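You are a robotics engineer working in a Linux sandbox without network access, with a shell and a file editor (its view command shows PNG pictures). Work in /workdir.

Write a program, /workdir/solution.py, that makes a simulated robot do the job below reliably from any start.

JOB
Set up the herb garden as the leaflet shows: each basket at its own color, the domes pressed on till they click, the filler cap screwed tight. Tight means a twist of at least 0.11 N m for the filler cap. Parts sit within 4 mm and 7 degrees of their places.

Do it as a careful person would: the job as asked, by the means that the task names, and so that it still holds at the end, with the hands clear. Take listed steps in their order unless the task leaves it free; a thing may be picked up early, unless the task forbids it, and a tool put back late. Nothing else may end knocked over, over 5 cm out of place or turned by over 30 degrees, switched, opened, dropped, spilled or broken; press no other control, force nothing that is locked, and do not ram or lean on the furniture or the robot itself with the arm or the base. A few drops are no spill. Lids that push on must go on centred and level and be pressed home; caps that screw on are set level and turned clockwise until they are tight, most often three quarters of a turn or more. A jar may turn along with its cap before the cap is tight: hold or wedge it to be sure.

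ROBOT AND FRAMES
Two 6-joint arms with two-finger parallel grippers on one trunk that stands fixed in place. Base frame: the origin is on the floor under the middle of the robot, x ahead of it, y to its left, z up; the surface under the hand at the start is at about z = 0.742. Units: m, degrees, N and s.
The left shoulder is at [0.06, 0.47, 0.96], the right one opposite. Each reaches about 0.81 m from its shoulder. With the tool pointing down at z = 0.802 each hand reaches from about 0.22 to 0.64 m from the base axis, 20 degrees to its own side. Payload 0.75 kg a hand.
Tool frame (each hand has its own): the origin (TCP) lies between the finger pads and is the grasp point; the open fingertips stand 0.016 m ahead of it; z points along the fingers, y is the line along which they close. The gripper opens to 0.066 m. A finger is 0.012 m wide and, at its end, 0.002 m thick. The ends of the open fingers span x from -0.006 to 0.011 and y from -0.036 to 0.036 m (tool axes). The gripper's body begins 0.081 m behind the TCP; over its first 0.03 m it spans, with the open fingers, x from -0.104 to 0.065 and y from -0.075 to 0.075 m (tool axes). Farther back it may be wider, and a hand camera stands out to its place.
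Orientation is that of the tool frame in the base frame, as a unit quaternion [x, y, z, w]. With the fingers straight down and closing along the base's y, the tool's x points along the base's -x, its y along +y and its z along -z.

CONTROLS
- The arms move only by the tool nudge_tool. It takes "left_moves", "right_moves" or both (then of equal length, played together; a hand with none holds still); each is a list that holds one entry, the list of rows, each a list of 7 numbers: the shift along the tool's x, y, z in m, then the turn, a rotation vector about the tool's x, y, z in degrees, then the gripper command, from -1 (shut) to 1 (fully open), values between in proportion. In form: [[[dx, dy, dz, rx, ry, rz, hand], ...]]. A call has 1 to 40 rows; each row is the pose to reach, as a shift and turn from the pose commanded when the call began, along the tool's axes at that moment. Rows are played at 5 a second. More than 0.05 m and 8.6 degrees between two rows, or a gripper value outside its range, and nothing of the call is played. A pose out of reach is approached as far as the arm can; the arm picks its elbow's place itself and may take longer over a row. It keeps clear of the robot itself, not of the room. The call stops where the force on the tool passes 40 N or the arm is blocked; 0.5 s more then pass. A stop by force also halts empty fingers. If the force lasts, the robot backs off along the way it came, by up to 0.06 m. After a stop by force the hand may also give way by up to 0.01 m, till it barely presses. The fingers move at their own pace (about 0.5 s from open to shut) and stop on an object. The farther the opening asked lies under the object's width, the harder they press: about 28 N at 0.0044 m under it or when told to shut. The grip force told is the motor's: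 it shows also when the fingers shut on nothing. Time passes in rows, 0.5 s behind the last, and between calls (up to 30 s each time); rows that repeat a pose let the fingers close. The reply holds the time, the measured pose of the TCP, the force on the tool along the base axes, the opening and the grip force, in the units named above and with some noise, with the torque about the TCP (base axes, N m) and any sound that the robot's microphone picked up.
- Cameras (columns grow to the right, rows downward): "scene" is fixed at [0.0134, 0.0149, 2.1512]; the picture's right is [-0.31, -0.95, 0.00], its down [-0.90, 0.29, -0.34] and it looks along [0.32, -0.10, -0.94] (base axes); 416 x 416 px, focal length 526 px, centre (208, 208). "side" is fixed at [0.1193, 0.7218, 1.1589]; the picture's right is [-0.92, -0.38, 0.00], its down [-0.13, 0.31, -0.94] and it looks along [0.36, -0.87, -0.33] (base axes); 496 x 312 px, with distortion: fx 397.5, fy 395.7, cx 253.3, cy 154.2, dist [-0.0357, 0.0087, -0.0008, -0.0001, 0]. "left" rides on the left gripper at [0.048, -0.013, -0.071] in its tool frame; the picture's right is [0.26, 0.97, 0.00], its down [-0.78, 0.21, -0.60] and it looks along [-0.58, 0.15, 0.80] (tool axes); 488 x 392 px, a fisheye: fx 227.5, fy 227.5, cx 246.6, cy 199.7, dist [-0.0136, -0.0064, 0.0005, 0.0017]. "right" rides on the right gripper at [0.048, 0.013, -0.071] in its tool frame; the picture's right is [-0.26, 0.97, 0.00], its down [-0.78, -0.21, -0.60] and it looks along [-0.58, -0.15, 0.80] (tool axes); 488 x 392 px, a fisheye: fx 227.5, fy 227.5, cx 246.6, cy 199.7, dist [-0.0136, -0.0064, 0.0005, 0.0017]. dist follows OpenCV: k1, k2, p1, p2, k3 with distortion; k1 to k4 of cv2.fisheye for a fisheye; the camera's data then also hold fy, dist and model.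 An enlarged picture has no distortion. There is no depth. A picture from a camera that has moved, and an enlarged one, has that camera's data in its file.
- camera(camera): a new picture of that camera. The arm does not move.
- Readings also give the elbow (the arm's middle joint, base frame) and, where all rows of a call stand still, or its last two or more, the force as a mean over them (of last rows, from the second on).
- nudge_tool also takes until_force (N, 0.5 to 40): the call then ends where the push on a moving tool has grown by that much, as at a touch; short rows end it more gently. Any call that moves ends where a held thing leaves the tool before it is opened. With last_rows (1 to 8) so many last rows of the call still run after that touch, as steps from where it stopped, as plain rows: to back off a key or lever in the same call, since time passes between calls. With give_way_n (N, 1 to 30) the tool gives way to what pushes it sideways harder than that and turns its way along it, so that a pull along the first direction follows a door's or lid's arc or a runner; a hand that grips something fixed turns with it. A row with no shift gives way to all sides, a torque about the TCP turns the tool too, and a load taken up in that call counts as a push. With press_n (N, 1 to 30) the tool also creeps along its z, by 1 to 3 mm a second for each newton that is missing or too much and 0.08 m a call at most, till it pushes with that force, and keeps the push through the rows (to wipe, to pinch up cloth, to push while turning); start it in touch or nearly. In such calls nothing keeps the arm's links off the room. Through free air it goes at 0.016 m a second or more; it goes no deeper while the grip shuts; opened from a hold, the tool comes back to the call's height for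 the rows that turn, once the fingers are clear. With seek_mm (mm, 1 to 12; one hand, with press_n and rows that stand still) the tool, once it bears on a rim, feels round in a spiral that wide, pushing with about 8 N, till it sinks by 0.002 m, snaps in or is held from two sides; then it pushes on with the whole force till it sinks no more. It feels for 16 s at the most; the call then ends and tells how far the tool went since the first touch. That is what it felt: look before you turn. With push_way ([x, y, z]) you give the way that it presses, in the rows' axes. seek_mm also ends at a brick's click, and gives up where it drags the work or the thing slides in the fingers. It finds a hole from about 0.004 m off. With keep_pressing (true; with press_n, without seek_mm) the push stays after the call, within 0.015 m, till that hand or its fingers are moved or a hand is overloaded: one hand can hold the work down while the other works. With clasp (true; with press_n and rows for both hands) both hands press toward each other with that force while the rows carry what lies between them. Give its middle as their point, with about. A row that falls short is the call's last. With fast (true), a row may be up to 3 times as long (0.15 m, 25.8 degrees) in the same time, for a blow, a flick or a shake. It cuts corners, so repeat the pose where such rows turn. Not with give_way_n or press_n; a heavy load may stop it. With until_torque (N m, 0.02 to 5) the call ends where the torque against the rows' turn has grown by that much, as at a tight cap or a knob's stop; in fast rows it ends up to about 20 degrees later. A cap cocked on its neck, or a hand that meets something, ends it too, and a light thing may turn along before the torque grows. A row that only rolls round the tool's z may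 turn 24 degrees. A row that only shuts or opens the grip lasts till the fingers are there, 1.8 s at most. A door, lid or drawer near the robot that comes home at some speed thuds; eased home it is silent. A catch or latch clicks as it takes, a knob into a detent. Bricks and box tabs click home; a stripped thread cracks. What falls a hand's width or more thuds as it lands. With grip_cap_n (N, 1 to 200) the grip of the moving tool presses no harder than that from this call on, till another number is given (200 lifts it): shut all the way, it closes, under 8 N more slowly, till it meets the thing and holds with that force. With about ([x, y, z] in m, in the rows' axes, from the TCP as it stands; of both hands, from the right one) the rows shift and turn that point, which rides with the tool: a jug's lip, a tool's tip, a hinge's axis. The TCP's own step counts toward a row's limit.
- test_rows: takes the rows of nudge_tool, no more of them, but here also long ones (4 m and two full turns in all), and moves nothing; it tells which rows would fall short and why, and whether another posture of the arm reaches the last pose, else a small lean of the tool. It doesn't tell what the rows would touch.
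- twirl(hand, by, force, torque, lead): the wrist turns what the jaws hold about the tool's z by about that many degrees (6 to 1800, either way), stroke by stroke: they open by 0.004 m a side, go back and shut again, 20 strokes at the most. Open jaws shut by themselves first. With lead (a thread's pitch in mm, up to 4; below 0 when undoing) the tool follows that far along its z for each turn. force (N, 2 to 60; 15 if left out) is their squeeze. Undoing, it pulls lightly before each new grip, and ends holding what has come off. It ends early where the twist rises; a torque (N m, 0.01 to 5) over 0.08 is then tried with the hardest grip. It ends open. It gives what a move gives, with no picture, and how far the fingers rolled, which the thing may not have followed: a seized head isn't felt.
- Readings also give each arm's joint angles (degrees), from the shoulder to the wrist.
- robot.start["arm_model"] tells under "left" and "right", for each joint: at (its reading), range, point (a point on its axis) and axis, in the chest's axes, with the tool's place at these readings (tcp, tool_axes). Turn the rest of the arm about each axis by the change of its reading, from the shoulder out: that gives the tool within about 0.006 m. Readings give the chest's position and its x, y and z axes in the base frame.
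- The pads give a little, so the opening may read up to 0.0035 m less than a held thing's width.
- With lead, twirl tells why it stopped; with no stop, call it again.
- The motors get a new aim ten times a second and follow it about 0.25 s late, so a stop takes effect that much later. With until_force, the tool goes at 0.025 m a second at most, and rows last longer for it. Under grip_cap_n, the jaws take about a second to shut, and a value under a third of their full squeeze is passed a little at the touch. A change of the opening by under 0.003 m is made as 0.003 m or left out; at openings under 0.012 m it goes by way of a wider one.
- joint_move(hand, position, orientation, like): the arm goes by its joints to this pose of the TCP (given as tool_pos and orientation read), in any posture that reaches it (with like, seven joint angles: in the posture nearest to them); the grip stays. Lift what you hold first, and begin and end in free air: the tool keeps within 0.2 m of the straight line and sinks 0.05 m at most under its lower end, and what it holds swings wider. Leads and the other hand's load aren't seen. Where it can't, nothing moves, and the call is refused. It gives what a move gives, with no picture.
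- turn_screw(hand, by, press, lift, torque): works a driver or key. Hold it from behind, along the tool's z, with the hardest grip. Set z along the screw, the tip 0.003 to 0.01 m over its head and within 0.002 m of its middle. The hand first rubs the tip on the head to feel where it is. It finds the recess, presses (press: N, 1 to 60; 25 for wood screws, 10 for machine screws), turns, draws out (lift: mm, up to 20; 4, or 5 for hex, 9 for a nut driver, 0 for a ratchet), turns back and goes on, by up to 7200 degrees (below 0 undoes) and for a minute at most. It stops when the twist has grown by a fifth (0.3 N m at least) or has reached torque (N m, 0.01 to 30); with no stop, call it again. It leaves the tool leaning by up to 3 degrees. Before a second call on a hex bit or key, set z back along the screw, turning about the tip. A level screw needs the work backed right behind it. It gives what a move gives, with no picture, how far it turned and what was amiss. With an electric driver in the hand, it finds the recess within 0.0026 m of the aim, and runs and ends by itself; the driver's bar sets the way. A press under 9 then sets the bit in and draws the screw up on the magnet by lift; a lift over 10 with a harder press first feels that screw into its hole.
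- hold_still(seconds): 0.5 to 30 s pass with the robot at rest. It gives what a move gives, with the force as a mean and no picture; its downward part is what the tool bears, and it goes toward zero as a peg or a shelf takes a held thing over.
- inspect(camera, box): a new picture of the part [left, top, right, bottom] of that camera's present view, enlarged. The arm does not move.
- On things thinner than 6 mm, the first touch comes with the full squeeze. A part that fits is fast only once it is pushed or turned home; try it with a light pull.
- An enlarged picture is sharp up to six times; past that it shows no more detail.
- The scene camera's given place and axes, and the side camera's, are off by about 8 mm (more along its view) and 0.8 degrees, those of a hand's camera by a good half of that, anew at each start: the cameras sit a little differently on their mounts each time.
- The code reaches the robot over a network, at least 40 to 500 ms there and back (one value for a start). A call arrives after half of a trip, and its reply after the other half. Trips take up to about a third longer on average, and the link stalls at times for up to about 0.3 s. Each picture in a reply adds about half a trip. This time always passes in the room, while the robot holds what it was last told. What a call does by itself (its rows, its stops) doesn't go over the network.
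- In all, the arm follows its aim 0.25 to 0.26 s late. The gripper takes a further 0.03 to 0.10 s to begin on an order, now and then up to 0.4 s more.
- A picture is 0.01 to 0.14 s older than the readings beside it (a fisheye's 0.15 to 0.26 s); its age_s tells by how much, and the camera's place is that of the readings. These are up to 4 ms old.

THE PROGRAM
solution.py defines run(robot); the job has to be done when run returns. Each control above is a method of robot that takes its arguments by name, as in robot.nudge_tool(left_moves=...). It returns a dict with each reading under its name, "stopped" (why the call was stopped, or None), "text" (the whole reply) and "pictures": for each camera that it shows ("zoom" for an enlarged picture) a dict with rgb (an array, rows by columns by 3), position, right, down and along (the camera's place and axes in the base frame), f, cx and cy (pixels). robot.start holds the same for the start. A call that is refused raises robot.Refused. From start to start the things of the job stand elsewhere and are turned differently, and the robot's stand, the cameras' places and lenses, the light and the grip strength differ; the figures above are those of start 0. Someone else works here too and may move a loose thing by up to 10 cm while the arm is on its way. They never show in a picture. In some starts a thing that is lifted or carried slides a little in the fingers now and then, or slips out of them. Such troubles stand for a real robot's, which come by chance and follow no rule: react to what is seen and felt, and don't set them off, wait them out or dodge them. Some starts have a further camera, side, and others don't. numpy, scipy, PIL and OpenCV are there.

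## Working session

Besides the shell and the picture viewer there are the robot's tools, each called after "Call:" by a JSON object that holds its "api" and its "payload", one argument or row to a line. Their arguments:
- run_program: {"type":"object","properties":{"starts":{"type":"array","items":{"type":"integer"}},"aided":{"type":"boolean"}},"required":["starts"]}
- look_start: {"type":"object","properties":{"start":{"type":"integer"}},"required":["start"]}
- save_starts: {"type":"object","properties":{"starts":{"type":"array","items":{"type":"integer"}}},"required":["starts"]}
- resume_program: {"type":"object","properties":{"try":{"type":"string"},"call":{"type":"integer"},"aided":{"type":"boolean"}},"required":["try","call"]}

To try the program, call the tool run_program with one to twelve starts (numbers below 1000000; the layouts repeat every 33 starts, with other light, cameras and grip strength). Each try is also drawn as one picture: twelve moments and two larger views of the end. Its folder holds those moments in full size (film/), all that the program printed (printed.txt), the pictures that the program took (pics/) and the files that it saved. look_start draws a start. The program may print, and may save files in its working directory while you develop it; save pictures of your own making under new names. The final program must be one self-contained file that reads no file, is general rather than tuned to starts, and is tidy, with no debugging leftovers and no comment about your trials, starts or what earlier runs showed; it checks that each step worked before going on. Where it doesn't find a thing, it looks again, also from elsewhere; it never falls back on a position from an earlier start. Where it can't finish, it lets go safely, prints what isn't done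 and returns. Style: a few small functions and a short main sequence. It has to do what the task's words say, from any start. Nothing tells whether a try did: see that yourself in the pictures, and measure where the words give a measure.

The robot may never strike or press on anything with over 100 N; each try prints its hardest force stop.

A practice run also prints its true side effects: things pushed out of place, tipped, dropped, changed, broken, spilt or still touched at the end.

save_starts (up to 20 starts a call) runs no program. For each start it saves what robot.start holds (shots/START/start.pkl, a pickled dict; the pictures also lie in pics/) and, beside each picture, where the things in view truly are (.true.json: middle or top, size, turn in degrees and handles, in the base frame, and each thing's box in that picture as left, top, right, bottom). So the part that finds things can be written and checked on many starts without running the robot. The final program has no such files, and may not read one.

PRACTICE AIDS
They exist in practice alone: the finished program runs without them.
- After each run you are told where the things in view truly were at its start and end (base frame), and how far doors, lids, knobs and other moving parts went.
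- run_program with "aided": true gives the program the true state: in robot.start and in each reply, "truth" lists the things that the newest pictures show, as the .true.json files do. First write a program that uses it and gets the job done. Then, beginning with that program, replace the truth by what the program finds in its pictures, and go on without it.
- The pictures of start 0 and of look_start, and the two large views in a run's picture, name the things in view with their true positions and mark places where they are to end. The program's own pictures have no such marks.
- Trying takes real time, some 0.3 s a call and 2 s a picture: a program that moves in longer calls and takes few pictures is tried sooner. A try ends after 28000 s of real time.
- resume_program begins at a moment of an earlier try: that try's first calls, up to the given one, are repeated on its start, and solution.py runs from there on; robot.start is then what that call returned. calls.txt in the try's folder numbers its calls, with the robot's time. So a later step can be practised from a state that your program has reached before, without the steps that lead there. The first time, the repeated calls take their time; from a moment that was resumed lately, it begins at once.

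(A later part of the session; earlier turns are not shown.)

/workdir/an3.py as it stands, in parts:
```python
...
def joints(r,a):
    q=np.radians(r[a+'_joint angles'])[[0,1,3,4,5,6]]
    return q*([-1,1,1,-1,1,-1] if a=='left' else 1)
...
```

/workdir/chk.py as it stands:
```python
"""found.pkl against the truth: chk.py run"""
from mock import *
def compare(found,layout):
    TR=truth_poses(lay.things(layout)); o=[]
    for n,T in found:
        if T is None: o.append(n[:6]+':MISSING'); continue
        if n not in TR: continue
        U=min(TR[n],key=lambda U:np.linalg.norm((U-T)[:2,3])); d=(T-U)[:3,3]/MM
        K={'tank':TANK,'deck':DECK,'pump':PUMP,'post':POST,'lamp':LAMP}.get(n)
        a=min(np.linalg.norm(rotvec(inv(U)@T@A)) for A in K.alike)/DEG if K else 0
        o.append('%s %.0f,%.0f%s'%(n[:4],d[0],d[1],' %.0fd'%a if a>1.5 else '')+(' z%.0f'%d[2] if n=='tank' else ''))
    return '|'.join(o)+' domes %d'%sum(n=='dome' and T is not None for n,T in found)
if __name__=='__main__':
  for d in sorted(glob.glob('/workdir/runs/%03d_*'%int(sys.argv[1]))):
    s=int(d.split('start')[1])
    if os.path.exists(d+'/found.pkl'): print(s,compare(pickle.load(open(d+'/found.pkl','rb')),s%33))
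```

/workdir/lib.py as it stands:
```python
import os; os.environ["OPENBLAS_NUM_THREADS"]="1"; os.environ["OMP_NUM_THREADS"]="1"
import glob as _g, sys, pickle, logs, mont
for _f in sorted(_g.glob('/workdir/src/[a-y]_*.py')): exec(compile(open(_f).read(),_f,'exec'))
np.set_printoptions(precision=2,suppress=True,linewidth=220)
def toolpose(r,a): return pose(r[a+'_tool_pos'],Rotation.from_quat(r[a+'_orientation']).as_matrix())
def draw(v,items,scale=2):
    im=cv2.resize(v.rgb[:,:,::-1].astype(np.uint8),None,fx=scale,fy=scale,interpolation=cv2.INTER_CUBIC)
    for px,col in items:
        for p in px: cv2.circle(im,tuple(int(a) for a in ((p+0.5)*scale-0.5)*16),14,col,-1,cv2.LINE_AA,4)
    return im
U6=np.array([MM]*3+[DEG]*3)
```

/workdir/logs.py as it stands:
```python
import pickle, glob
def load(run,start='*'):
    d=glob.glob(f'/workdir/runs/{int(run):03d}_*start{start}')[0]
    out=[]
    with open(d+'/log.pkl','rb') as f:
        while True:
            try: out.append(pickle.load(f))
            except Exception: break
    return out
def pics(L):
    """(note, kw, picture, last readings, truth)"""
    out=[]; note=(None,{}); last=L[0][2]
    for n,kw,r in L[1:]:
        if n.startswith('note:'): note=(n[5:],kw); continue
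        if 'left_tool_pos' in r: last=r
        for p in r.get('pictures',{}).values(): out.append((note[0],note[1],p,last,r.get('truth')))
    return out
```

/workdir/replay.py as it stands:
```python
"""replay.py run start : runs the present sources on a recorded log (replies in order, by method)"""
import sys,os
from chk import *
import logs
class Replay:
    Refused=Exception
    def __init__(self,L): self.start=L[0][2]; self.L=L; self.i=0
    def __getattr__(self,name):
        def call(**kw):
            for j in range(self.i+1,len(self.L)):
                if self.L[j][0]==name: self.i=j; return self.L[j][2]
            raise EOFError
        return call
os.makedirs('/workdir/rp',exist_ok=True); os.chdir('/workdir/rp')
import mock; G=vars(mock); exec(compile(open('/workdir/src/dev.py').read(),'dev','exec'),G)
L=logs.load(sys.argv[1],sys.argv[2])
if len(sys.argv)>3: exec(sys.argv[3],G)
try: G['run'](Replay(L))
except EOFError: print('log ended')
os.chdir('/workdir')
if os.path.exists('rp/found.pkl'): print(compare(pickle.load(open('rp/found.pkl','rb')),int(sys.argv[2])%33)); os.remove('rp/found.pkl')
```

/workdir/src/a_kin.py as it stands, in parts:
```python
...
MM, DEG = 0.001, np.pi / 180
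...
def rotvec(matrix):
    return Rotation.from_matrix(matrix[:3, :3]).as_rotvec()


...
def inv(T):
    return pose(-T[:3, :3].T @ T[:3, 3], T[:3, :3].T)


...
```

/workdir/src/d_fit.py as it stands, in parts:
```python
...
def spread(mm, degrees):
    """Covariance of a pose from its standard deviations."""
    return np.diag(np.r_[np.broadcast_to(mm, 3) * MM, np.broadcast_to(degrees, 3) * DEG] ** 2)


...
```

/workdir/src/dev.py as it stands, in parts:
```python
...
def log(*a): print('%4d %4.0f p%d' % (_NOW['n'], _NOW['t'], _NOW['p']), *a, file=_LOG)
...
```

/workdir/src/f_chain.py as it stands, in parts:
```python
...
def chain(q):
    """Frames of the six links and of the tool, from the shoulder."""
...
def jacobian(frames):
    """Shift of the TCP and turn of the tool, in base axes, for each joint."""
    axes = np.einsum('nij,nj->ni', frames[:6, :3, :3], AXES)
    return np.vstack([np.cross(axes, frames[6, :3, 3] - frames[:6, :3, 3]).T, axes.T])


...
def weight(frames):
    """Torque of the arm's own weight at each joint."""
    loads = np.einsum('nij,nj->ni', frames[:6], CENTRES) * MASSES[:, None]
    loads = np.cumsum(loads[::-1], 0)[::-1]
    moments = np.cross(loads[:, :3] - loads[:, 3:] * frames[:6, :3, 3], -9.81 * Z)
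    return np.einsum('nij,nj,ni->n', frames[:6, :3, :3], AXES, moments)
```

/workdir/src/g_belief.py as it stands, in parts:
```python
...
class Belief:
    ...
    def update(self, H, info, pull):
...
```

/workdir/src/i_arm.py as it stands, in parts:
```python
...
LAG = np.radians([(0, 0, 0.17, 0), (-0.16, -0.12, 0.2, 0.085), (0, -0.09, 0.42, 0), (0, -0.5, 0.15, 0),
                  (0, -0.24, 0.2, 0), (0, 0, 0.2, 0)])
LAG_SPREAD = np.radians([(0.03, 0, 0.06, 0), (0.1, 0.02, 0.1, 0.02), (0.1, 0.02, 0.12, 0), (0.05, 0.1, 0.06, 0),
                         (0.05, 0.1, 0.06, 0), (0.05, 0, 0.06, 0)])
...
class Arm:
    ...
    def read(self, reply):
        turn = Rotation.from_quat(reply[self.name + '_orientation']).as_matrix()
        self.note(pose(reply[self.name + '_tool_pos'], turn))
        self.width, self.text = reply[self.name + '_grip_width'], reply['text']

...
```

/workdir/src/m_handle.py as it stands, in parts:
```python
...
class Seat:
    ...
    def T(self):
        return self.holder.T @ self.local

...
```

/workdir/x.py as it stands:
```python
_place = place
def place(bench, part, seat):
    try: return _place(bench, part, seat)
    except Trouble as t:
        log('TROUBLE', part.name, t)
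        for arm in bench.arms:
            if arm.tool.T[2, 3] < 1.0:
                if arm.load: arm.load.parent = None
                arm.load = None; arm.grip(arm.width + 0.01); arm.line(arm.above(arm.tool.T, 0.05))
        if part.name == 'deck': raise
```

View /workdir/runs/010_start0/film.png

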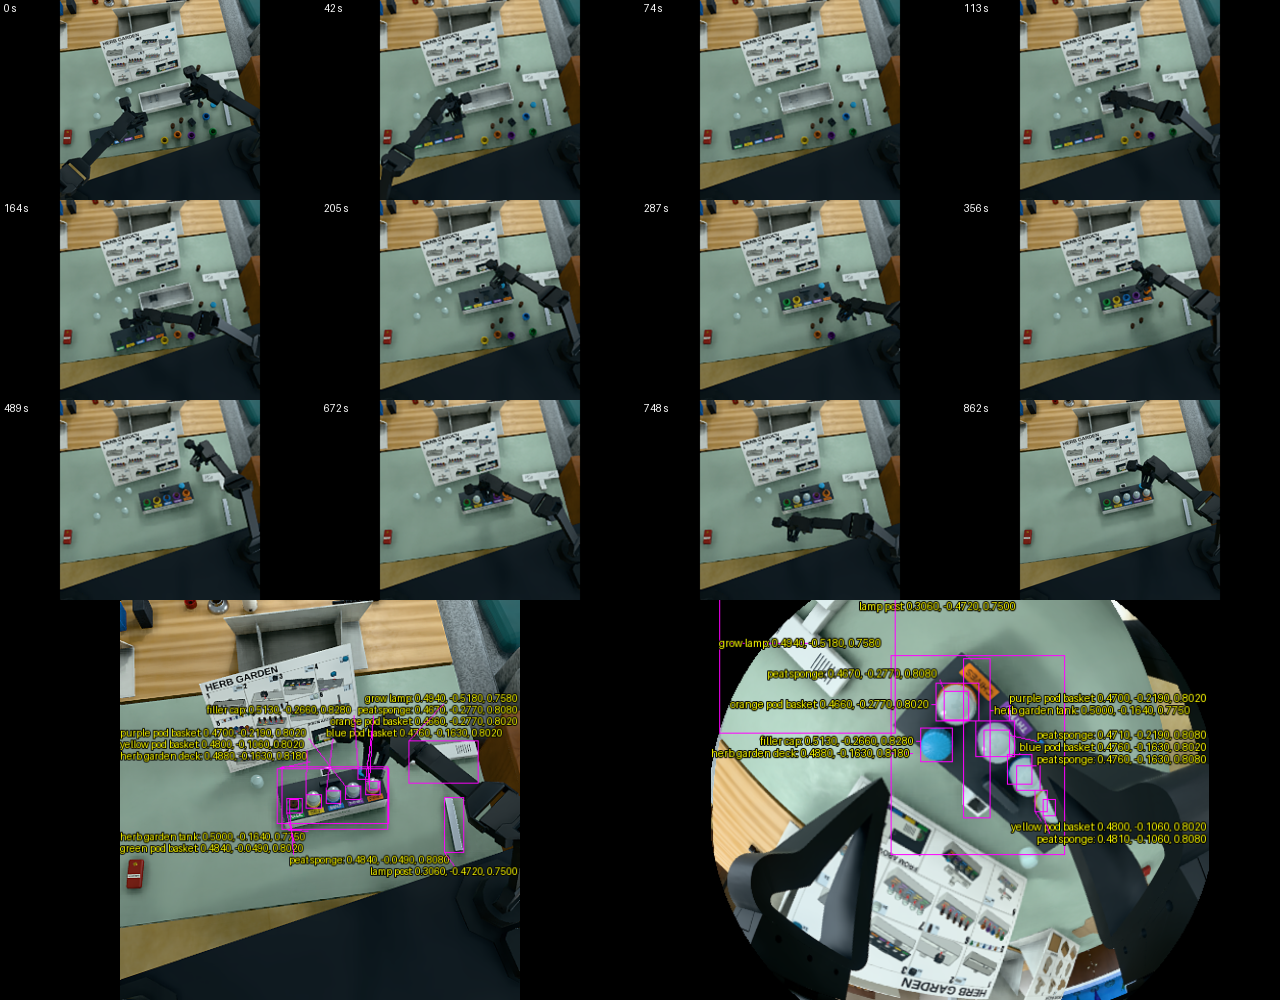

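```bash
cd /workdir && cat > seg.sh <<'E'
#!/bin/sh
# seg.sh run start from to [grep pattern]
awk -v a=$3 -v b=$4 '$1>=a && $1<=b' runs/$(printf %03d $1)_*start$2/dev.txt | grep -E "${5:-.}" | sed 's/  */ /g; s/ () {}//; s/\[ /[/g; s/ \]/]/g' | cut -d' ' -f2,4- | cut -c1-125
E
chmod +x seg.sh; ./seg.sh 10 0 37 112
```

```text
37 p19 travel right [0.21 -0.58 1.08] miss [-1.88 0.54 -1.11] q [-37. -33. 117. 1. 97. 1.]
37 p19 ARM left [-1. 0.46 -0.26 2.74 -4.79 -2.5] [0.15 0.18 0.25 0.09 0.19 0.2] [-0.07 1.13 -0.24 0.08 0.01 0.]
37 p19 ARM right [0.18 0.19 0.03 -0.71 -0.36 -3.24] [0.15 0.18 0.19 0.08 0.14 0.18] [0.07 -1.29 0.23 -0.06 0.02 -0.]
37 p19 table [-0. -0. 739.79 0.02 -0.02 -0.] missing []
37 p19 PLAN pump [0.31 -0.26] right tilt -10 width 0.04 stop None
38 p19 travel right [0.31 -0.27 0.83] miss [-0.34 1.05 0.57] q [33. 10. 127. 16. 42. 94.]
39 p20 fit right pump 0.84 77 sur 0.6 [0.2 0.4 0.2 0. 0.1 0.3]
40 p20 line right miss [1.63 0.05 1.36] [0.06 -0.33 -0.14] F [1.1, 1.5, 2.5] w 50.0
41 p20 line right miss [0.75 -0.06 0.99] [0.07 -0.16 0.16] F [2.1, 0.3, 3.6] w 50.0
42 p21 fit right pump 0.84 77 sur 1.4 [-0. 0. 0.7 0. 0. -0.2]
43 p21 grip (0, 28) w 39.1 27.8
44 p21 line right miss [-0.15 -0.34 -2.08] [-0.19 0.37 -0.18] F [-0.7, -0.2, -6.5] w 39.1
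45 p22 fit right pump 0.96 67 sur 0.5 [0.2 0.6 0.2 0.1 0.3 0.1]
46 p22 travel right [0.51 -0.1 0.82] miss [-0.29 -0.13 -0.4] q [42. 52. 53. -7. 68. -128.]
47 p23 fit right pump 0.74 68 sur 1.0 [-0.8 -0.8 -0.6 -1.1 1.1 -0.4]
47 p23 fit right tank 0.92 99 sur 1.0 [0.7 -0.2 0.1 -0.1 -0. 0.]
48 p23 line right miss [0.16 -0.89 -0.38] [0.24 0.25 -0.39] F [0.3, 0.7, 1.9] w 39.1 (0,) {}
49 p24 fit right pump 0.70 69 sur 0.8 [0. -0.6 -0.3 -1. -0.2 0.1]
49 p24 fit right tank 0.92 76 sur 1.6 [0.5 -0.4 -0.3 -0.1 -0.1 0.]
49 p24 LOWER 13 beside 1.6 above 11.7 tilt 1.3 [1.5 -0.2 11.6 -1.2 -0.3 -0.3]
50 p24 line right miss [0.07 -1.27 -1.53] [0.01 0.07 -0.24] F [11.4, 10.2, -1.3] w 39.1 (0,) {}
51 p25 fit right pump 0.66 71 sur 1.1 [0.1 -0.7 -0.3 -1.3 -0.4 0.1]
51 p25 fit right tank 0.87 73 sur 1.6 [0.1 0.1 0.4 -0.2 0.1 0.]
51 p25 LOWER 13 beside 1.9 above 11.2 tilt 1.4 [1.7 -0.8 11. -1.2 -0.7 -0.2]
52 p25 line right miss [0. -0.34 -1.5] [0.01 0.24 -0.17] F [11.0, 10.2, -2.7] w 39.1 (0,) {}
53 p26 fit right pump 0.68 70 sur 0.7 [-0.1 -0.5 -0.3 -0.9 0.2 -0.]
53 p26 fit right tank 0.91 73 sur 1.2 [-0.1 0. 0.3 -0.1 0.1 0.]
53 p26 LOWER 13 beside 0.9 above 11.2 tilt 1.1 [0.8 -0.3 11.1 -1.1 -0.2 -0.3]
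54 p26 line right miss [1.25 1.8 5.79] [0.38 -0.56 -0.28] F [6.9, 6.4, 6.0] w 39.1 (0,) {}
55 p27 fit right pump 0.86 70 sur 3.1 [-0.5 -2.1 -0.7 -3.8 -0.1 0.1]
55 p27 fit right tank 0.89 69 sur 0.9 [-0. 0.1 0.2 -0.1 0.1 -0.]
55 p27 LOWER 4 beside 1.8 above 9.3 tilt 3.2 [-1.6 -0.6 9.2 -3.2 -0.2 -0.3]
56 p27 line right miss [-2.26 1.53 -4.1] [-0.1 0.49 0.06] F [9.6, 11.8, -4.5] w 39.1 (0,) {}
57 p28 fit right pump 0.85 71 sur 1.5 [-0.3 -0. -0.3 -0.1 -0.3 0.]
57 p28 fit right tank 0.87 68 sur 0.9 [-0.2 -0.1 0.2 -0. 0.1 0.1]
57 p28 LOWER 13 beside 2.6 above 9.0 tilt 1.0 [-0.7 -2.5 8.7 -0.6 -0.9 0.1]
58 p28 line right miss [-2.33 1.55 -4.79] [-0.19 0.46 0.12] F [10.0, 11.1, -3.8] w 39.1 (0,) {}
59 p29 fit right pump 0.88 71 sur 1.0 [-0.3 -0. -0.2 -0. -0.2 0.]
59 p29 fit right tank 0.92 69 sur 0.5 [-0.2 -0.1 0. -0. 0. -0.]
59 p29 LOWER 13 beside 2.8 above 8.0 tilt 0.8 [-0.7 -2.7 7.7 -0.4 -0.7 0.1]
60 p29 line right miss [-1.77 1.51 -5.39] [-0.17 0.5 0.11] F [10.1, 10.5, -4.1] w 39.1 (0,) {}
61 p30 fit right pump 0.86 71 sur 0.5 [-0.2 -0. -0.1 0. -0. -0.]
61 p30 fit right tank 0.90 68 sur 0.7 [0.1 -0.3 0.1 0. 0. -0.]
61 p30 LOWER 13 beside 2.3 above 7.6 tilt 0.6 [-0.7 -2.1 7.4 -0.4 -0.4 0.1]
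62 p30 line right miss [-2.36 1.68 -4.8] [-0.1 0.37 0.1] F [5.7, 6.7, -5.8] w 39.1 (0,) {}
63 p31 fit right pump 0.83 71 sur 0.4 [-0.1 0. -0.1 0. 0. -0.]
63 p31 fit right tank 0.90 68 sur 0.8 [0. 0.3 0.1 -0. 0. -0.]
63 p31 LOWER 13 beside 2.9 above 8.1 tilt 0.5 [-0.8 -2.8 7.9 -0.3 -0.4 0.1]
64 p31 line right miss [-2.89 2.1 0.12] [-0.11 0.34 0.1] F [-0.5, 0.6, 1.6] w 39.1 (0,) {}
65 p32 fit right pump 0.83 71 sur 0.4 [-0.1 -0. -0.1 -0. 0.3 -0.]
65 p32 fit right tank 0.86 63 sur 0.6 [-0.3 0. 0.1 0. 0. 0.]
65 p32 LOWER 4 beside 3.4 above 3.7 tilt 0.4 [-1.2 -3.1 3.6 -0.3 -0.2 0.]
66 p32 line right miss [-3.02 1.86 0.99] [0.02 0.34 0.05] F [-2.8, -0.6, 4.5] w 39.1 (0,) {}
67 p33 fit right pump 0.88 71 sur 0.2 [-0.1 -0. -0. 0. 0.1 -0.]
67 p33 fit right tank 0.90 60 sur 0.5 [0.2 0. 0.1 0. 0. -0.]
67 p33 LOWER 0 beside 3.2 above 0.9 tilt 0.3 [-1.1 -3. 0.8 -0.3 -0.2 0.]
68 p33 grip (0.0471,) w 47.0 0.1
69 p34 fit right pump 0.90 75 sur 3.0 [-1.7 3.6 -0.2 0.2 2.9 -0.2]
70 p34 line right miss [-0.97 -0.11 -3.12] [-0.06 0.05 -0.1] F [2.2, 1.8, -4.1] w 47.0
71 p35 fit right tank 0.93 104 sur 0.9 [0. 0.3 -0. 0. -0.1 -0.]
71 p35 fit right pump 0.76 76 sur 0.6 [0. -0.1 -0.3 0.1 -0. 0.1]
71 p35 PLACED pump True [-2.8 0.3 0.4 0. 2.7 -0.1]
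71 p35 PLAN deck [0.38 0.16] left tilt -0 width 0.012 stop [0.34 0.05]
72 p35 travel right [0.21 -0.58 1.08] miss [-0.03 0.93 -0.02] q [-36. -33. 116. 1. 97. 2.]
73 p35 travel left [0.41 0.16 0.82] miss [-0.47 -0.52 0.05] q [-40. 34. 85. -3. 66. 56.]
74 p36 fit left deck 0.97 155 sur 0.3 [-0.4 0.2 -0.1 0. 0. -0.1]
75 p36 line left miss [-0.57 -0.02 1.4] [-0. 0.12 0.3] F [0.1, -0.7, 1.3] w 22.1
76 p36 line left miss [-0.84 0.2 0.68] [0.29 0.31 -0.23] F [-1.1, 0.7, 2.3] w 22.1
77 p37 fit left deck 0.96 120 sur 0.5 [-0.1 0. 0.2 -0.1 -0. 0.]
78 p37 grip (0, 28) w 11.5 27.6
79 p37 line left miss [-3.04 3.17 -2.41] [0.26 0.24 0.19] F [2.2, -1.3, -6.6] w 11.5
80 p38 fit left deck 0.91 111 sur 0.5 [-0.1 -0.6 0. -0.5 -0.2 -0.1]
81 p38 travel left [0.37 0.05 0.8] miss [-2.39 4.37 -4.3] q [-52. 47. 68. -2. 71. 40.]
82 p39 fit left deck 0.94 110 sur 0.3 [0.1 -0. -0. 0.1 0.1 0.]
82 p39 fit left tank 0.85 46 sur 0.9 [0.2 -0.1 0.4 0.1 -0.2 0.]
83 p39 line left miss [-0.6 0.33 0.32] [0.25 0.18 -0.2] F [-2.5, 3.0, 4.5] w 11.5
84 p39 grip (0.0195,) w 19.5 0.1
85 p40 fit left deck 0.96 120 sur 0.3 [-0. 0.1 -0.3 -0. -0.3 -0.1]
86 p40 line left miss [-0.7 1.2 -3.36] [0.27 0.41 0.04] F [1.5, -0.3, -4.2] w 19.5
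87 p41 fit left tank 0.93 55 sur 1.0 [-0.1 0.2 -0.3 0.1 0.1 0.1]
87 p41 PLAN deck [0.34 0.05] right tilt 20 width 0.012 stop None
88 p41 travel left [0.21 0.58 1.08] miss [-1.25 0.84 -1.] q [35. -31. 115. -3. 100. 2.]
89 p41 travel right [0.37 0.05 0.82] miss [-1.87 1.39 2.86] q [56. 48. 61. 15. 55. -37.]
90 p42 fit right deck 0.92 133 sur 1.3 [1.9 0.8 0.5 -0.2 -0.1 -0.1]
91 p42 line right miss [-0.16 -0.74 -0.07] [-0.16 0.24 -0.14] F [-1.1, -0.6, 2.5] w 22.1
92 p42 line right miss [-0.16 -0.61 1.34] [-0. 0.11 -0.29] F [0.8, 0.7, 2.9] w 22.1
93 p43 fit right deck 0.98 98 sur 0.9 [-0.1 0. 0.4 -0.1 -0. 0.]
94 p43 grip (0, 28) w 11.5 27.6
95 p43 line right miss [-1.15 -1.9 -6.39] [-0.49 0.34 -0.06] F [1.8, 1.6, -6.6] w 11.5
96 p44 fit right deck 0.86 96 sur 0.3 [0.1 -0.4 0.1 -0.1 0.1 -0.1]
97 p44 travel right [0.52 -0.17 0.87] miss [-2.27 -2.84 -7.58] q [27. 37. 75. 21. 59. -64.]
98 p45 fit right deck 0.92 96 sur 0.2 [-0.3 -0. 0. 0.1 0.1 0.1]
98 p45 fit right tank 0.93 27 sur 0.6 [-0.2 -0.3 -0.2 -0. -0. 0.]
99 p45 line right miss [-1.38 -0.35 -1.5] [-0.42 0.25 0.19] F [0.1, 0.1, 1.6] w 11.5 (0,) {}
100 p46 fit right deck 0.96 96 sur 0.2 [-0.1 -0. -0. 0. 0. 0.]
100 p46 fit right tank 0.89 36 sur 0.5 [-0. 0.1 -0.2 -0.1 -0. -0.]
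100 p46 LOWER 10 beside 2.6 above 9.1 tilt 0.6 [1.3 -1.6 7.9 -0.3 -0.5 0.2]
101 p46 line right miss [-0.65 -0.24 -0.88] [0.1 0.19 0.03] F [2.9, 1.5, -4.0] w 11.5 (0,) {}
102 p47 fit right deck 0.90 96 sur 0.1 [0. -0. -0. -0. -0. -0.]
102 p47 fit right tank 0.90 36 sur 0.8 [-0.3 -0.2 -0.1 -0. -0. 0.1]
102 p47 LOWER 10 beside 1.5 above 9.0 tilt 0.3 [0.3 -1.3 8.8 -0.3 -0.1 0.1]
103 p47 line right miss [0.07 0.19 -0.83] [0.11 -0.06 0.02] F [8.2, 3.3, -4.4] w 11.5 (0,) {}
104 p48 fit right deck 0.91 96 sur 0.1 [-0.1 -0. 0. 0. 0. 0.]
104 p48 fit right tank 0.89 36 sur 0.3 [-0. 0. -0.1 -0. 0. -0.]
104 p48 LOWER 10 beside 0.8 above 8.9 tilt 0.1 [0.1 -0.5 8.8 -0.1 0. 0.1]
105 p48 line right miss [0.72 0.03 0.55] [-0.02 -0.05 -0.12] F [-0.7, -0.8, 3.4] w 11.5 (0,) {}
106 p49 fit right deck 0.93 96 sur 0.6 [0.2 -0.2 0.1 -0.3 -0.2 -0.1]
106 p49 fit right tank 0.91 43 sur 0.6 [-0.1 0.2 -0.1 -0.1 0. 0.]
106 p49 LOWER 1 beside 0.7 above 2.2 tilt 0.5 [0.4 0.3 1.3 -0.3 -0.4 -0.1]
107 p49 line right miss [0.52 -0.23 1.13] [-0.21 0.22 -0.21] F [7.9, 4.9, -3.1] w 11.5 (0,) {}
108 p50 fit right deck 0.88 96 sur 0.2 [0. -0. -0. -0.1 -0. -0.]
108 p50 fit right tank 0.91 43 sur 0.4 [-0.1 0.1 -0.1 -0.1 0. 0.]
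108 p50 LOWER 0 beside 0.7 above 2.2 tilt 0.5 [0.6 0.1 1.4 -0.4 -0.3 -0.1]
109 p50 grip (0.0195,) w 19.5 0.1
110 p51 fit right deck 0.92 100 sur 0.1 [-0.1 0.1 -0. 0. 0. -0.]
111 p51 line right miss [-0.1 0.24 -3.23] [-0.05 0.28 0.] F [0.0, -0.3, -4.7] w 19.5
112 p52 fit right tank 0.91 47 sur 1.0 [0.2 -0. -0.2 -0.1 0.1 -0.1]
112 p52 fit right deck 1.00 120 sur 0.7 [0. 0.2 -0.1 0. -0. 0.]
112 p52 PLACED deck True [0.4 0.3 1.3 -0.4 -0.3 -0.1]
112 p52 PLAN filler cap [0.37 -0.42] right tilt -0 width 0.033 stop None
```

```bash
cd /workdir && cat > t.py <<'E'
exec(open('/workdir/x.py').read())
import inspect as _i, atexit
D=[]; _f=Arm.follow
def _fo(a,path,*p,**k):
    q0=a.joints.read.copy(); c0=a.command.copy(); st=[f.function for f in _i.stack(0)[1:7] if f.function not in('g','line')]
    t=_f(a,path,*p,**k); D.append(dict(arm=a.name,q0=q0,c0=c0,path=path,c=a.command,q=a.joints.read,load=a.load and a.load.name,by=st[0],lag=a.lag.copy())); return t
Arm.follow=_fo
atexit.register(lambda: pickle.dump(D,open('/workdir/v/mv%s.pkl'%sys.argv[2],'wb')))
E
for s in 0 1; do python3 replay.py 10 $s "$(cat t.py)" 2>&1 | tail -1 | cut -c1-50; tail -1 rp/dev.txt; done
cat > t2.py <<'E'
from lib import *
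for s in (0,1):
  D=pickle.load(open(f'v/mv{s}.pkl','rb'))
  for arm in ('left','right'):
    M=[d for d in D if d['arm']==arm and d['by'] in('travel','take','release') and d['load'] not in('deck','pump','post')]
    print(s,arm,len(M))
    for j in range(6):
        A=[];b=[];e=[]
        for d in M:
            P=np.vstack([d['q0'],d['path']]); st=P[-1,j]-P[-2,j]
            if abs(st)>.4*DEG:
                g=weight(chain(d['q']))[j]; w=np.sign(st); A.append([1,g,w,w*abs(g)]); b.append((d['c']-d['q'])[j]/DEG); e.append((P[-1]-d['q'])[j]/DEG)
        A=np.array(A);b=np.array(b); x=np.linalg.solve(A.T@A+1e-2*np.eye(4),A.T@b)
        print('  ',j,len(b),x,'res %.2f online %.2f'%((A@x-b).std(),np.sqrt(np.mean(np.square(e)))),M[-1]['lag'][j]/DEG)
E
python3 t2.py
```

```text
tank 1,-2 z-2|deck -0,0|lamp 1,-4|post 0,-3|gree -
 588  862 p260 END cpu 39
tank 1,-0 z-2|deck 0,0|lamp 1,-1|post -0,-2|gree 1
 662  894 p296 END cpu 49
0 left 46
   0 8 [0.08 0.   0.02 0.  ] res 0.25 online 0.29 [0.06 0.   0.13 0.  ]
   1 39 [-0.03 -0.14  0.26  0.07] res 0.34 online 0.35 [-0.06 -0.13  0.2   0.06]
   2 24 [-2.97  0.8   1.67 -0.45] res 0.71 online 0.76 [-0.06 -0.07  0.12  0.  ]
   3 3 [ 0.06 -0.01  0.33  0.03] res 0.00 online 0.15 [ 0.03 -0.5   0.18  0.  ]
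   4 38 [-0.07  0.49  0.16  0.41] res 0.49 online 0.52 [-0.06 -0.24  0.06  0.  ]
   5 6 [-0.05  0.15  0.14  0.11] res 0.28 online 0.32 [-0.03  0.    0.18  0.  ]
0 right 115
   0 16 [-0.02  0.    0.14  0.  ] res 0.21 online 0.23 [-0.04  0.    0.14  0.  ]
   1 109 [-0.16 -0.14  0.06  0.11] res 0.20 online 0.22 [-0.24 -0.14  0.07  0.11]
   2 75 [ 0.02 -0.16  0.28  0.07] res 0.31 online 0.33 [-0.18 -0.11  0.5   0.  ]
   3 17 [ 0.08 -0.25  0.16 -0.05] res 0.19 online 0.21 [ 0.05 -0.48  0.16  0.  ]
   4 105 [ 0.1  -0.12  0.15  0.47] res 0.26 online 0.26 [ 0.19 -0.27  0.19  0.  ]
   5 32 [ 0.07 -0.04  0.11  0.01] res 0.24 online 0.26 [0.   0.   0.11 0.  ]
1 left 68
   0 8 [0.02 0.   0.18 0.  ] res 0.41 online 0.44 [0.   0.   0.19 0.  ]
   1 57 [-0.01 -0.15  0.16  0.09] res 0.19 online 0.24 [-0.17 -0.12  0.14  0.08]
   2 38 [-1.01  0.1   1.55 -0.29] res 0.40 online 0.41 [-0.37 -0.11  0.57  0.  ]
   3 15 [-0.19 -0.65  0.03 -0.15] res 0.21 online 0.26 [-0.14 -0.47  0.08  0.  ]
   4 54 [ 0.14 -0.15  0.21  0.12] res 0.29 online 0.27 [ 0.18 -0.26  0.21  0.  ]
   5 31 [ 0.08  0.32  0.12 -0.25] res 0.38 online 0.40 [0.06 0.   0.09 0.  ]
1 right 81
   0 12 [-0.08  0.    0.12  0.  ] res 0.24 online 0.26 [-0.1   0.    0.14  0.  ]
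   1 76 [-0.07 -0.13  0.19  0.08] res 0.30 online 0.31 [-0.02 -0.13  0.21  0.07]
   2 54 [ 0.21 -0.22  0.2   0.09] res 0.43 online 0.47 [-0.24 -0.11  0.48  0.  ]
   3 26 [-0.01 -1.    0.14  0.32] res 0.28 online 0.32 [-0.08 -0.61  0.19  0.  ]
   4 69 [-0.01  0.18  0.32 -0.74] res 0.28 online 0.30 [-0.09 -0.1   0.19  0.  ]
   5 38 [-0.08 -0.31  0.21 -0.77] res 0.36 online 0.39 [-0.04  0.    0.18  0.  ]
```

```bash
cd /workdir && cat > t2.py <<'E'
from lib import *
for s,arm in ((0,'left'),(1,'right')):
    D=pickle.load(open(f'v/mv{s}.pkl','rb')); print(s,arm)
    M=[d for d in D if d['arm']==arm]; n=0
    for i,d in enumerate(M):
        if d['by'] in('travel',) and d['load'] not in('deck','pump','post'):
            P=np.vstack([d['q0'],d['path']]); w=np.tanh((P[-1]-P[-2])*len(P)/(.05*DEG)); g=weight(chain(d['q']))
            lead=(LAG*np.column_stack([np.ones(6),g,w,w*abs(g)])).sum(1)
            A,B=chain(d['q']+lead)[6],chain(d['c'])[6]
            print(i,B[:3,3],((A-B)[:3,3]/MM).round(1),rotvec(A@inv(B))/DEG)
E
python3 t2.py
```

```text
0 left
1 [0.15 0.11 0.12] [-0.2  0.6 -0.3] [-0.1  -0.03 -0.19]
2 [ 0.29 -0.43  0.04] [-0.9  0.1 -0.2] [ 0.03  0.02 -0.07]
3 [ 0.29 -0.15 -0.02] [-1.3  0.6 -0.9] [-0.11 -0.03 -0.18]
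4 [ 0.33 -0.16 -0.05] [-0.7 -1.8 -1.3] [ 0.16  0.08 -0.23]
5 [ 0.28 -0.49 -0.04] [-1.5 -3.  -1.6] [-0.03  0.13  0.04]
6 [ 0.38 -0.47 -0.07] [-2.4 -1.7 -2.2] [ 0.15  0.16 -0.29]
7 [0.15 0.1  0.12] [ 0.3 -1.2  1.8] [-0.33  0.06  0.11]
8 [ 0.35 -0.31 -0.13] [-1.2 -0.5 -2. ] [ 0.26  0.32 -0.46]
15 [0.16 0.09 0.12] [-1.4  0.6 -1.8] [-0.05 -0.04  0.05]
16 [ 0.46 -0.22 -0.13] [-1.7  0.6  0.8] [ 0.15  0.22 -0.42]
22 [ 0.27 -0.43 -0.16] [-3.4  3.9 -5.5] [ 0.64  0.69 -0.08]
25 [0.16 0.09 0.12] [0.1 0.  0.5] [-0.06 -0.15  0.31]
26 [ 0.44 -0.38 -0.13] [-3.6 -1.6 -4.8] [ 0.04  0.43 -0.7 ]
31 [ 0.27 -0.48 -0.16] [-5.5  5.3 -5.7] [ 0.64  0.56 -0.11]
34 [0.16 0.09 0.12] [ 0.6 -1.3 -0.7] [-0.08 -0.08  0.22]
35 [ 0.58 -0.24 -0.14] [-0.6 -2.1 -2.7] [ 0.08  0.76 -0.32]
40 [ 0.27 -0.5  -0.16] [-4.1  4.1 -5.3] [0.4  0.28 0.  ]
43 [0.16 0.09 0.12] [-0.8 -2.  -0.5] [-0.03 -0.09 -0.24]
44 [ 0.52 -0.36 -0.14] [-4.2  1.2 -1.5] [ 0.25  0.11 -0.27]
50 [ 0.27 -0.5  -0.16] [-4.2  1.1 -6.4] [ 0.69  0.25 -0.17]
53 [0.16 0.1  0.12] [-0.5  0.1 -0.7] [-0.18 -0.04 -0.12]
1 right
1 [ 0.15 -0.11  0.12] [1.7 0.4 0. ] [ 0.   -0.01  0.08]
2 [0.33 0.4  0.04] [-1.5 -0.4 -0.3] [-0.3   0.05 -0.02]
3 [ 0.29  0.15 -0.01] [-0.6 -2.6 -1.3] [-0.13 -0.08 -0.03]
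4 [ 0.33  0.16 -0.05] [-1.6 -1.3 -1.4] [-0.27  0.19  0.07]
5 [ 0.29  0.49 -0.03] [-3.1  0.7 -1.1] [-0.21  0.34  0.09]
6 [ 0.37  0.38 -0.07] [-0.7  0.7 -2.2] [ 0.04 -0.01 -0.  ]
7 [ 0.14 -0.11  0.12] [-1.1  1.1 -1.3] [ 0.22  0.08 -0.07]
8 [ 0.54  0.27 -0.12] [ 1.3  0.6 -4.1] [-0.13  0.1  -0.32]
15 [ 0.14 -0.12  0.12] [ 0.7 -2.6 -0.1] [-0.22  0.06 -0.19]
16 [ 0.37  0.25 -0.14] [-3.3 -0.2 -0.7] [-0.32  0.06 -0.18]
20 [ 0.43  0.39 -0.08] [-0.7 -0.6 -1.5] [-0.22  0.23  0.03]
32 [ 0.31  0.25 -0.11] [-0.3 -2.3 -1.7] [-0.17  0.09  0.24]
36 [ 0.14 -0.11  0.12] [-1.6 -1.   0.5] [-0.06  0.07  0.1 ]
37 [ 0.28  0.18 -0.11] [ 0.6  0.1 -2.8] [-0.29  0.23  0.1 ]
41 [ 0.38  0.49 -0.05] [-3.3  0.5 -3.4] [-0.35  0.29  0.47]
48 [ 0.23  0.36 -0.1 ] [-1.7 -1.4  1. ] [-0.2   0.12 -0.02]
52 [ 0.38  0.43 -0.05] [-0.9 -1.9 -3.1] [-0.26  0.02 -0.27]
59 [ 0.2   0.44 -0.1 ] [ 0.3  1.  -0.8] [-0.27 -0.1  -0.2 ]
63 [ 0.38  0.38 -0.05] [-1.3 -1.6 -2.6] [-0.19  0.11 -0.18]
70 [ 0.26  0.47 -0.1 ] [-2.9 -1.4 -1.5] [-0.17 -0.22  0.08]
74 [ 0.31  0.26 -0.07] [-1.8  1.4  1.3] [ 0.06 -0.06 -0.15]
80 [ 0.53  0.44 -0.11] [-2.6 -2.2 -5.6] [-0.45  0.34  0.13]
85 [ 0.38  0.53 -0.04] [-1.  -0.5 -2.3] [-0.47  0.47 -0.2 ]
92 [ 0.31  0.04 -0.1 ] [-1.4  0.8  1.5] [-0.32 -0.08 -0.1 ]
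96 [ 0.38  0.49 -0.03] [-1.1 -0.3 -1.2] [-0.6   0.13  0.09]
102 [ 0.45  0.28 -0.1 ] [-1.6 -0.3 -0.8] [-0.26  0.06 -0.18]
106 [ 0.38  0.43 -0.03] [-2.8 -1.9 -1.8] [-0.34  0.35  0.23]
113 [ 0.15 -0.11  0.12] [-1.8  0.7 -1.3] [-0.06  0.    0.24]
114 [ 0.26  0.48 -0.13] [-4.   0.5 -3.1] [-0.18  0.    0.36]
119 [ 0.31  0.26 -0.1 ] [-2.1 -0.4  0.1] [-0.12  0.03  0.08]
127 [ 0.14 -0.11  0.12] [-1.1  1.7 -2.2] [ 0.19  0.21 -0.25]
128 [ 0.25  0.12 -0.14] [-2.   1.7 -0. ] [-0.11  0.18  0.27]
141 [ 0.5   0.1  -0.15] [-0.3 -1.5 -1.3] [-0.04  0.1  -0.07]
```

```bash
cd /workdir && cat > t2.py <<'E'
from lib import *
D=pickle.load(open(f'v/mv0.pkl','rb'))
M=[d for d in D if d['arm']=='right']
for i,d in list(enumerate(M))[42:86]:
    P=np.vstack([d['q0'],d['path']]); w=np.tanh((P[-1]-P[-2])*len(P)/(.05*DEG)); g=weight(chain(d['q']))
    lead=(LAG*np.column_stack([np.ones(6),g,w,w*abs(g)])).sum(1)
    mv=(d['q']-d['q0'])/DEG
    print(d['by'][:4],' '.join('%5.2f%s'%(r,'+' if m>.1 and ww>0 else '-' if m<-.1 and ww<0 else '?' if abs(m)>.1 else ' ') for r,m,ww in zip((d['c']-d['q']-lead)/DEG,mv,w)),((chain(d['q'])-chain(P[-1]))[6,:3,3]/MM).round(1))
E
python3 t2.py
```

```text
lowe  0.10   0.12+ -0.24+ -0.07-  0.04-  0.30- [ 0.7 -0.2  2.1]
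rele  0.07  -0.07- -0.70- -0.14+  0.59+  0.09  [-0.2 -0.1 -1.8]
trav  0.19+ -0.09? -0.05+ -0.19+ -0.01-  0.45? [1.  0.6 0.6]
take -0.11+  0.00+ -0.17+ -0.07+ -0.05-  0.19- [-0.3  0.7  0.4]
take  0.36- -0.65+  0.10+ -0.23+  0.19-  0.43- [ 1.6  0.1 -1.5]
take -0.07+ -0.21- -0.10+ -0.13-  0.28+ -0.19+ [ 0.1  0.7 -0.7]
take  0.07  -0.26- -0.06-  0.11-  0.16+ -0.01+ [ 1.5  0.4 -0.1]
trav  0.07+ -0.24+ -0.28- -0.08- -0.13+  0.16- [-0.4 -0.8 -0.4]
lowe  0.12- -0.42+ -0.14+ -0.01+ -0.07-  0.27- [ 0.5 -1.  -1.9]
lowe  0.09  -0.11+ -0.39-  0.19+  0.32-  0.21- [ 1.3 -0.1  0.6]
lowe  0.11  -0.24   0.45? -0.14+ -0.41?  0.20- [0.8 0.7 2.4]
lowe  0.11- -0.13+  0.02+ -0.15+ -0.19-  0.38- [ 0.5 -0.   1.8]
lowe  0.10  -0.09+  0.13+ -0.17? -0.36-  0.17+ [0.5 0.  2.8]
rele  0.09  -0.20- -0.25- -0.11+  0.09+ -0.08  [ 0.2 -0.2 -0. ]
trav -0.31+  0.25? -0.17+  0.38+ -0.12- -0.30? [-1.3  1.1  3.3]
take  0.23- -0.09+ -0.31+ -0.35+  0.38-  0.48- [1.1 0.3 0.2]
take  0.12+ -0.29+ -0.37+ -0.52+  0.54-  0.63- [-0.1  0.4 -1.5]
take  0.11+ -0.13  -0.20- -0.43- -0.02+  0.22+ [-0.3  0.3  0.1]
take -0.01  -0.18- -0.44-  0.05-  0.18+ -0.15+ [-0.4 -0.9 -1.3]
trav -0.04- -0.05+ -0.16-  0.28- -0.24+ -0.28+ [-0.  -0.9  1.7]
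lowe -0.02  -0.32+  0.07+ -0.08+ -0.23- -0.27  [-0.3  0.6 -0.3]
lowe  0.01  -0.32+  0.29+ -0.08  -0.43- -0.10- [-0.   0.8  0.8]
lowe  0.01  -0.24-  0.03+  0.06- -0.07- -0.11? [0.2 0.6 0.1]
lowe -0.03   0.05+ -0.45+  0.09-  0.25-  0.17- [-0.2 -0.2  0.7]
lowe -0.05   0.07+ -0.41+  0.15-  0.13- -0.13+ [-0.2 -0.3  0.9]
rele  0.08   0.07- -0.59- -0.12   0.17+  0.03  [-0.6 -0.8  0.3]
trav -0.15? -0.07? -0.31+ -0.13?  0.30-  0.31- [-0.5  1.2 -0.1]
take  0.05  -0.31+ -0.00+  0.18-  0.26- -0.42+ [ 1.8  0.2 -0.2]
take -0.29+ -0.08+ -0.00+  0.21   0.04- -0.54? [0.8 1.7 0.8]
take -0.11- -0.32  -0.27+  0.03   0.23  -0.28  [-0.5  0.3 -0.4]
take  0.01   0.05- -0.19- -0.04  -0.00+ -0.02  [0.2 0.3 0.7]
trav -0.15+ -0.30+  0.08-  0.13+ -0.07+  0.17- [-0.1  1.5  0.4]
lowe -0.08  -0.57+  0.75+  0.08  -0.70- -0.31+ [0.8 1.2 1. ]
lowe  0.01  -0.68+  0.88+  0.05  -0.61- -0.13? [1.7 1.5 0.6]
lowe -0.03  -0.41-  0.22+  0.02  -0.01-  0.09  [ 1.2  0.7 -0.5]
lowe -0.03  -0.23+  0.07+  0.01- -0.01- -0.12+ [1.  0.4 0.7]
lowe -0.01  -0.01+ -0.28+  0.12-  0.15- -0.02+ [ 0.5 -0.3  1. ]
rele -0.07  -0.12- -0.31-  0.13- -0.17+ -0.11+ [-1.3 -0.6 -0.4]
trav  0.02+ -0.22? -0.02+  0.13?  0.20-  0.09? [1.2 1.  0.2]
take -0.02  -0.20+ -0.09+  0.12+  0.36-  0.24- [ 0.8  1.  -0.1]
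take  0.02   0.03+ -0.15+  0.16   0.10- -0.28+ [0.6 0.3 1. ]
take  0.28- -0.18-  0.21-  0.01  -0.63+  0.35? [ 1.2 -0.8  0.7]
trav -0.01- -0.22+  0.42- -0.01+ -0.63+ -0.01+ [0.3 0.5 2.4]
lowe  0.11  -0.33+  0.36+ -0.35? -0.34-  0.27  [0.9 0.6 0.9]
```

```bash
cd /workdir && cat >> t.py <<'E'
_pl=Arm.play
def _play(a,c):
    _pl(a,c); a.rows=len(c)
Arm.play=_play
def _fo2(a,*p,**k):
    t=_fo(a,*p,**k); D[-1]['rows']=a.rows; D[-1]['t']=_NOW['t']; return t
Arm.follow=_fo2
E
for s in 0 1; do python3 replay.py 10 $s "$(cat t.py)" >/dev/null 2>&1 & done; wait
cat > t2.py <<'E'
from lib import *
from scipy.optimize import minimize
from scipy.linalg import block_diag
S=[]
for s in (0,1):
  D=pickle.load(open(f'v/mv{s}.pkl','rb'))
  for arm in ('left','right'):
    M=[d for d in D if d['arm']==arm]; t=0
    for d in M:
        P=np.vstack([d['q0'],d['path']]); w=np.tanh((P[-1]-P[-2])*len(P)/(.05*DEG)); F=chain(d['q']); g=weight(F); mv=(d['q']-d['q0'])/DEG
        ok=(abs(P[-1]-P[-2])>.4*DEG) if d['by']=='travel' else (mv*w>.12)&(abs(w)>.8)
        d['len']=np.linalg.norm(np.diff([chain(p)[6,:3,3] for p in P],axis=0),axis=1).sum(); d['dz']=(chain(P[-1])-chain(P[0]))[6,2,3]
        d['free']=d['load'] not in('deck','pump','post') and d['by'] in('travel','take','release','lower') and not (d['by']=='lower' and d['load'] in('dome','filler cap'))
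        d.update(ok=ok,H=block_diag(*np.column_stack([np.ones(6),g,np.sign(w),np.sign(w)*abs(g)])),J=jacobian(F),dt=d['t']-t); t=d['t']
    for a,b in zip(M,M[1:]):
        if b['by']=='release': a['free']=False
    S.append(M)
def nll(x,show=False):
    sp,sr,krow,klen,kcall,R,sc,kt=np.exp(x); W=spread(sp,sr); tot=0; E=[]
    for M in S:
        m=np.r_[LAG.ravel(),np.zeros(6)]; C=block_diag(np.diag((sc*LAG_SPREAD.ravel())**2),W)
        for d in M:
            k=np.exp(-krow*d['rows']-klen*d['len']-kcall-kt*d['dt']); m[24:]*=k; C[24:]*=k; C[:,24:]*=k; C[24:,24:]+=(1-k*k)*W
            if d['free'] and d['ok'].any():
                H=np.hstack([d['H'],np.linalg.inv(d['J'])])[d['ok']]; y=(d['c']-d['q'])[d['ok']]-H@m; V=H@C@H.T+np.eye(len(H))*(R*DEG)**2
                Vi=np.linalg.inv(V); tot+=y@Vi@y+np.linalg.slogdet(V)[1]; K=C@H.T@Vi; m=m+K@y; C=C-K@H@C
                E.append((d['len'],*(d['J'][:3,d['ok']]@y/MM)))
    if show:
        E=np.array(E)
        for a,b in((0,.005),(.005,.012),(.012,.03),(.03,.1),(.1,9)): k=(E[:,0]>a)&(E[:,0]<b); print(a,k.sum(),np.sqrt((E[k,1:]**2).mean(0)))
    return tot/2
r=minimize(nll,np.log([.6,.2,.03,10,.1,.07,1,.02]),method='L-BFGS-B',options=dict(eps=1e-3,maxiter=60)); np.set_printoptions(precision=3); print(np.exp(r.x),r.fun); nll(r.x,True)
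x=r.x.copy(); x[4]=3; print(nll(x,True))
E
python3 t2.py
```

```text
[ 0.6   0.2   0.03 10.    0.1   0.07  1.    0.02] 0.0Traceback (most recent call last):
  File "/workdir/t2.py", line 32, in <module>
    r=minimize(nll,np.log([.6,.2,.03,10,.1,.07,1,.02]),method='L-BFGS-B',options=dict(eps=1e-3,maxiter=60)); np.set_printoptions(precision=3); print(np.exp(r.x),r.fun); nll(r.x,True)
                                                                                                                                                                         ~~~^^^^^^^^^^
  File "/workdir/t2.py", line 30, in nll
    for a,b in((0,.005),(.005,.012),(.012,.03),(.03,.1),(.1,9)): k=(E[:,0]>a)&(E[:,0]<b); print(a,k.sum(),np.sqrt((E[k,1:]**2).mean(0)))
                                                                    ~^^^^^
IndexError: too many indices for array: array is 1-dimensional, but 2 were indexed
```

```bash
cd /workdir && sed -i "s/not in('g','line')/not in('g','line','_fo2')/" t.py; for s in 0 1; do python3 replay.py 10 $s "$(cat t.py)" >/dev/null 2>&1 & done; wait; python3 t2.py
```

```text
[0.955 0.126 0.089 0.159 0.351 0.079 0.888 0.019] -8108.98557813877
0 35 [0.732 0.493 0.713]
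0.005 28 [0.849 0.576 1.673]
0.012 127 [0.934 0.816 1.672]
0.03 74 [0.815 0.76  1.333]
0.1 121 [1.074 1.096 1.553]
0 35 [0.737 0.542 0.72 ]
0.005 28 [0.898 0.587 1.697]
0.012 127 [1.024 0.841 1.868]
0.03 74 [0.832 0.78  1.479]
0.1 121 [1.077 1.12  1.559]
-8065.806426200243
```

```bash
cd /workdir && tail -32 exp3.py | cut -c1-170; grep -A14 "def run" exp2.py | cut -c1-170
```

```text
def tool(P,az,tilt,roll=0): return pose(P,rot(Z*az*DEG)@rot(Y*(180-tilt)*DEG)@rot(Z*roll*DEG))
class A0:
    def __init__(s,robot,name):
        s.r=robot; s.name=name; s.side=1 if name=='left' else -1; s.S=pose([0.06,0.47*s.side,0.96]); s.g=-1
        T=tool(np.array(robot.start[name+'_tool_pos'])+[0,0,0.02],0,0)
        s.r.joint_move(hand=s.name,position=T[:3,3].tolist(),orientation=Rotation.from_matrix(T[:3,:3]).as_quat().tolist()); s.c=s.ik(T)
    def ik(s,T): return joints_for(inv(s.S)@T)
    def go(s,q,kind='go',extra=1,n=None):
        n=n or int(np.abs(s.c-q).sum()/(5*DEG))+1
        Q=[s.c+(q-s.c)*k/n for k in range(1,n+1)]+[q]*extra
        for i in range(0,len(Q),40):
            C=inv(chain(s.c)[-1]); rows=[np.r_[twist(C@chain(u)[-1])/[1,1,1,DEG,DEG,DEG],s.g].tolist() for u in Q[i:i+40]]
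            s.c=Q[i:i+40][-1]; s.r.note(kind,arm=s.name,c=s.c); r=s.r.nudge_tool(**{s.name+'_moves':[rows]})
            if r['stopped']: print('STOP',r['stopped'])
        return r
def run(robot):
    robot=Recorder(robot); tr={t['name']:t for t in robot.start['truth']}; z=tr['herb garden tank']['foot_top_z'][0]
    rng=np.random.default_rng(1)
    L,R=A0(robot,'left'),A0(robot,'right')
    for a in (L,R): a.go(a.ik(tool((0.3,0.4*a.side,1.05),0,0)))
    for a in (L,R):
        for T in (tool((0.35,0.3*a.side,0.92),-30*a.side,0),tool((0.45,0.1*a.side,0.92),-40*a.side,0),tool((0.48,0.0,0.92),-20*a.side,40,150*a.side)):
            q=a.ik(T); a.go(q,'big'); robot.hold_still(seconds=0.5); robot.hold_still(seconds=3)
            for k in range(24):
                a.go(q+0.7*(a.c-q)+rng.normal(size=6)*DEG*rng.choice([.15,.4,1])*[1,1.3,1.3,1,1,1],'small',n=2)
                if k%6==5: robot.hold_still(seconds=2)
        a.go(a.ik(tool((0.3,0.4*a.side,1.05),0,0)))
    d=tr['herb garden deck']; D=pose(d['centre'],Z*d['yaw']*DEG)
    for xx,tilt,daz in ((-90,0,0),(60,35,0),(60,30,50)):
        P=apply(D,(xx*MM,0.025,0)); P[2]=z+0.0107; az=np.degrees(np.arctan2(P[1]-.47,P[0]-.06))+daz
        for h in (100,30,18,14,10,6,2,-2,-6,-10,-6,-2,2,6,10,18,100):
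            L.go(L.ik(tool(P+Z*h*MM,az,tilt)@pose((-.004,0,-.016))),'press',n=None if h>=30 else 2)
def run(robot):
    robot=Recorder(robot); tr={t['name']:t for t in robot.start['truth']}
    rng=np.random.default_rng(int(robot.start['left_tool_pos'][0]*1e4))
    L,R=A0(robot,'left'),A0(robot,'right')
    park={L:tool((0.2,0.72,1.1),60,0),R:tool((0.2,-0.72,1.1),-60,0)}
    for a in (L,R):
        a.jm(tool(np.array(robot.start[a.name+'_tool_pos'])+[0,0,0.02],0,0)); a.go(park[a])
    robot.camera(camera='scene')
    for n,t in tr.items():
        if 'basket' in n and 'yellow' not in n and 'orange' not in n: continue
        for cam in ('scene','side'):
            robot.note('part',name=n,cam=cam); zoom(robot,cam,t['centre'],max(t['size'])*1.15)
    tk=np.array(tr['herb garden tank']['centre']); dk=np.array(tr['herb garden deck']['centre'])
    for cam in ('scene','side'):
        robot.note('part',name='dome',cam=cam); zoom(robot,cam,dk+[0.14,0,0],0.2)
```

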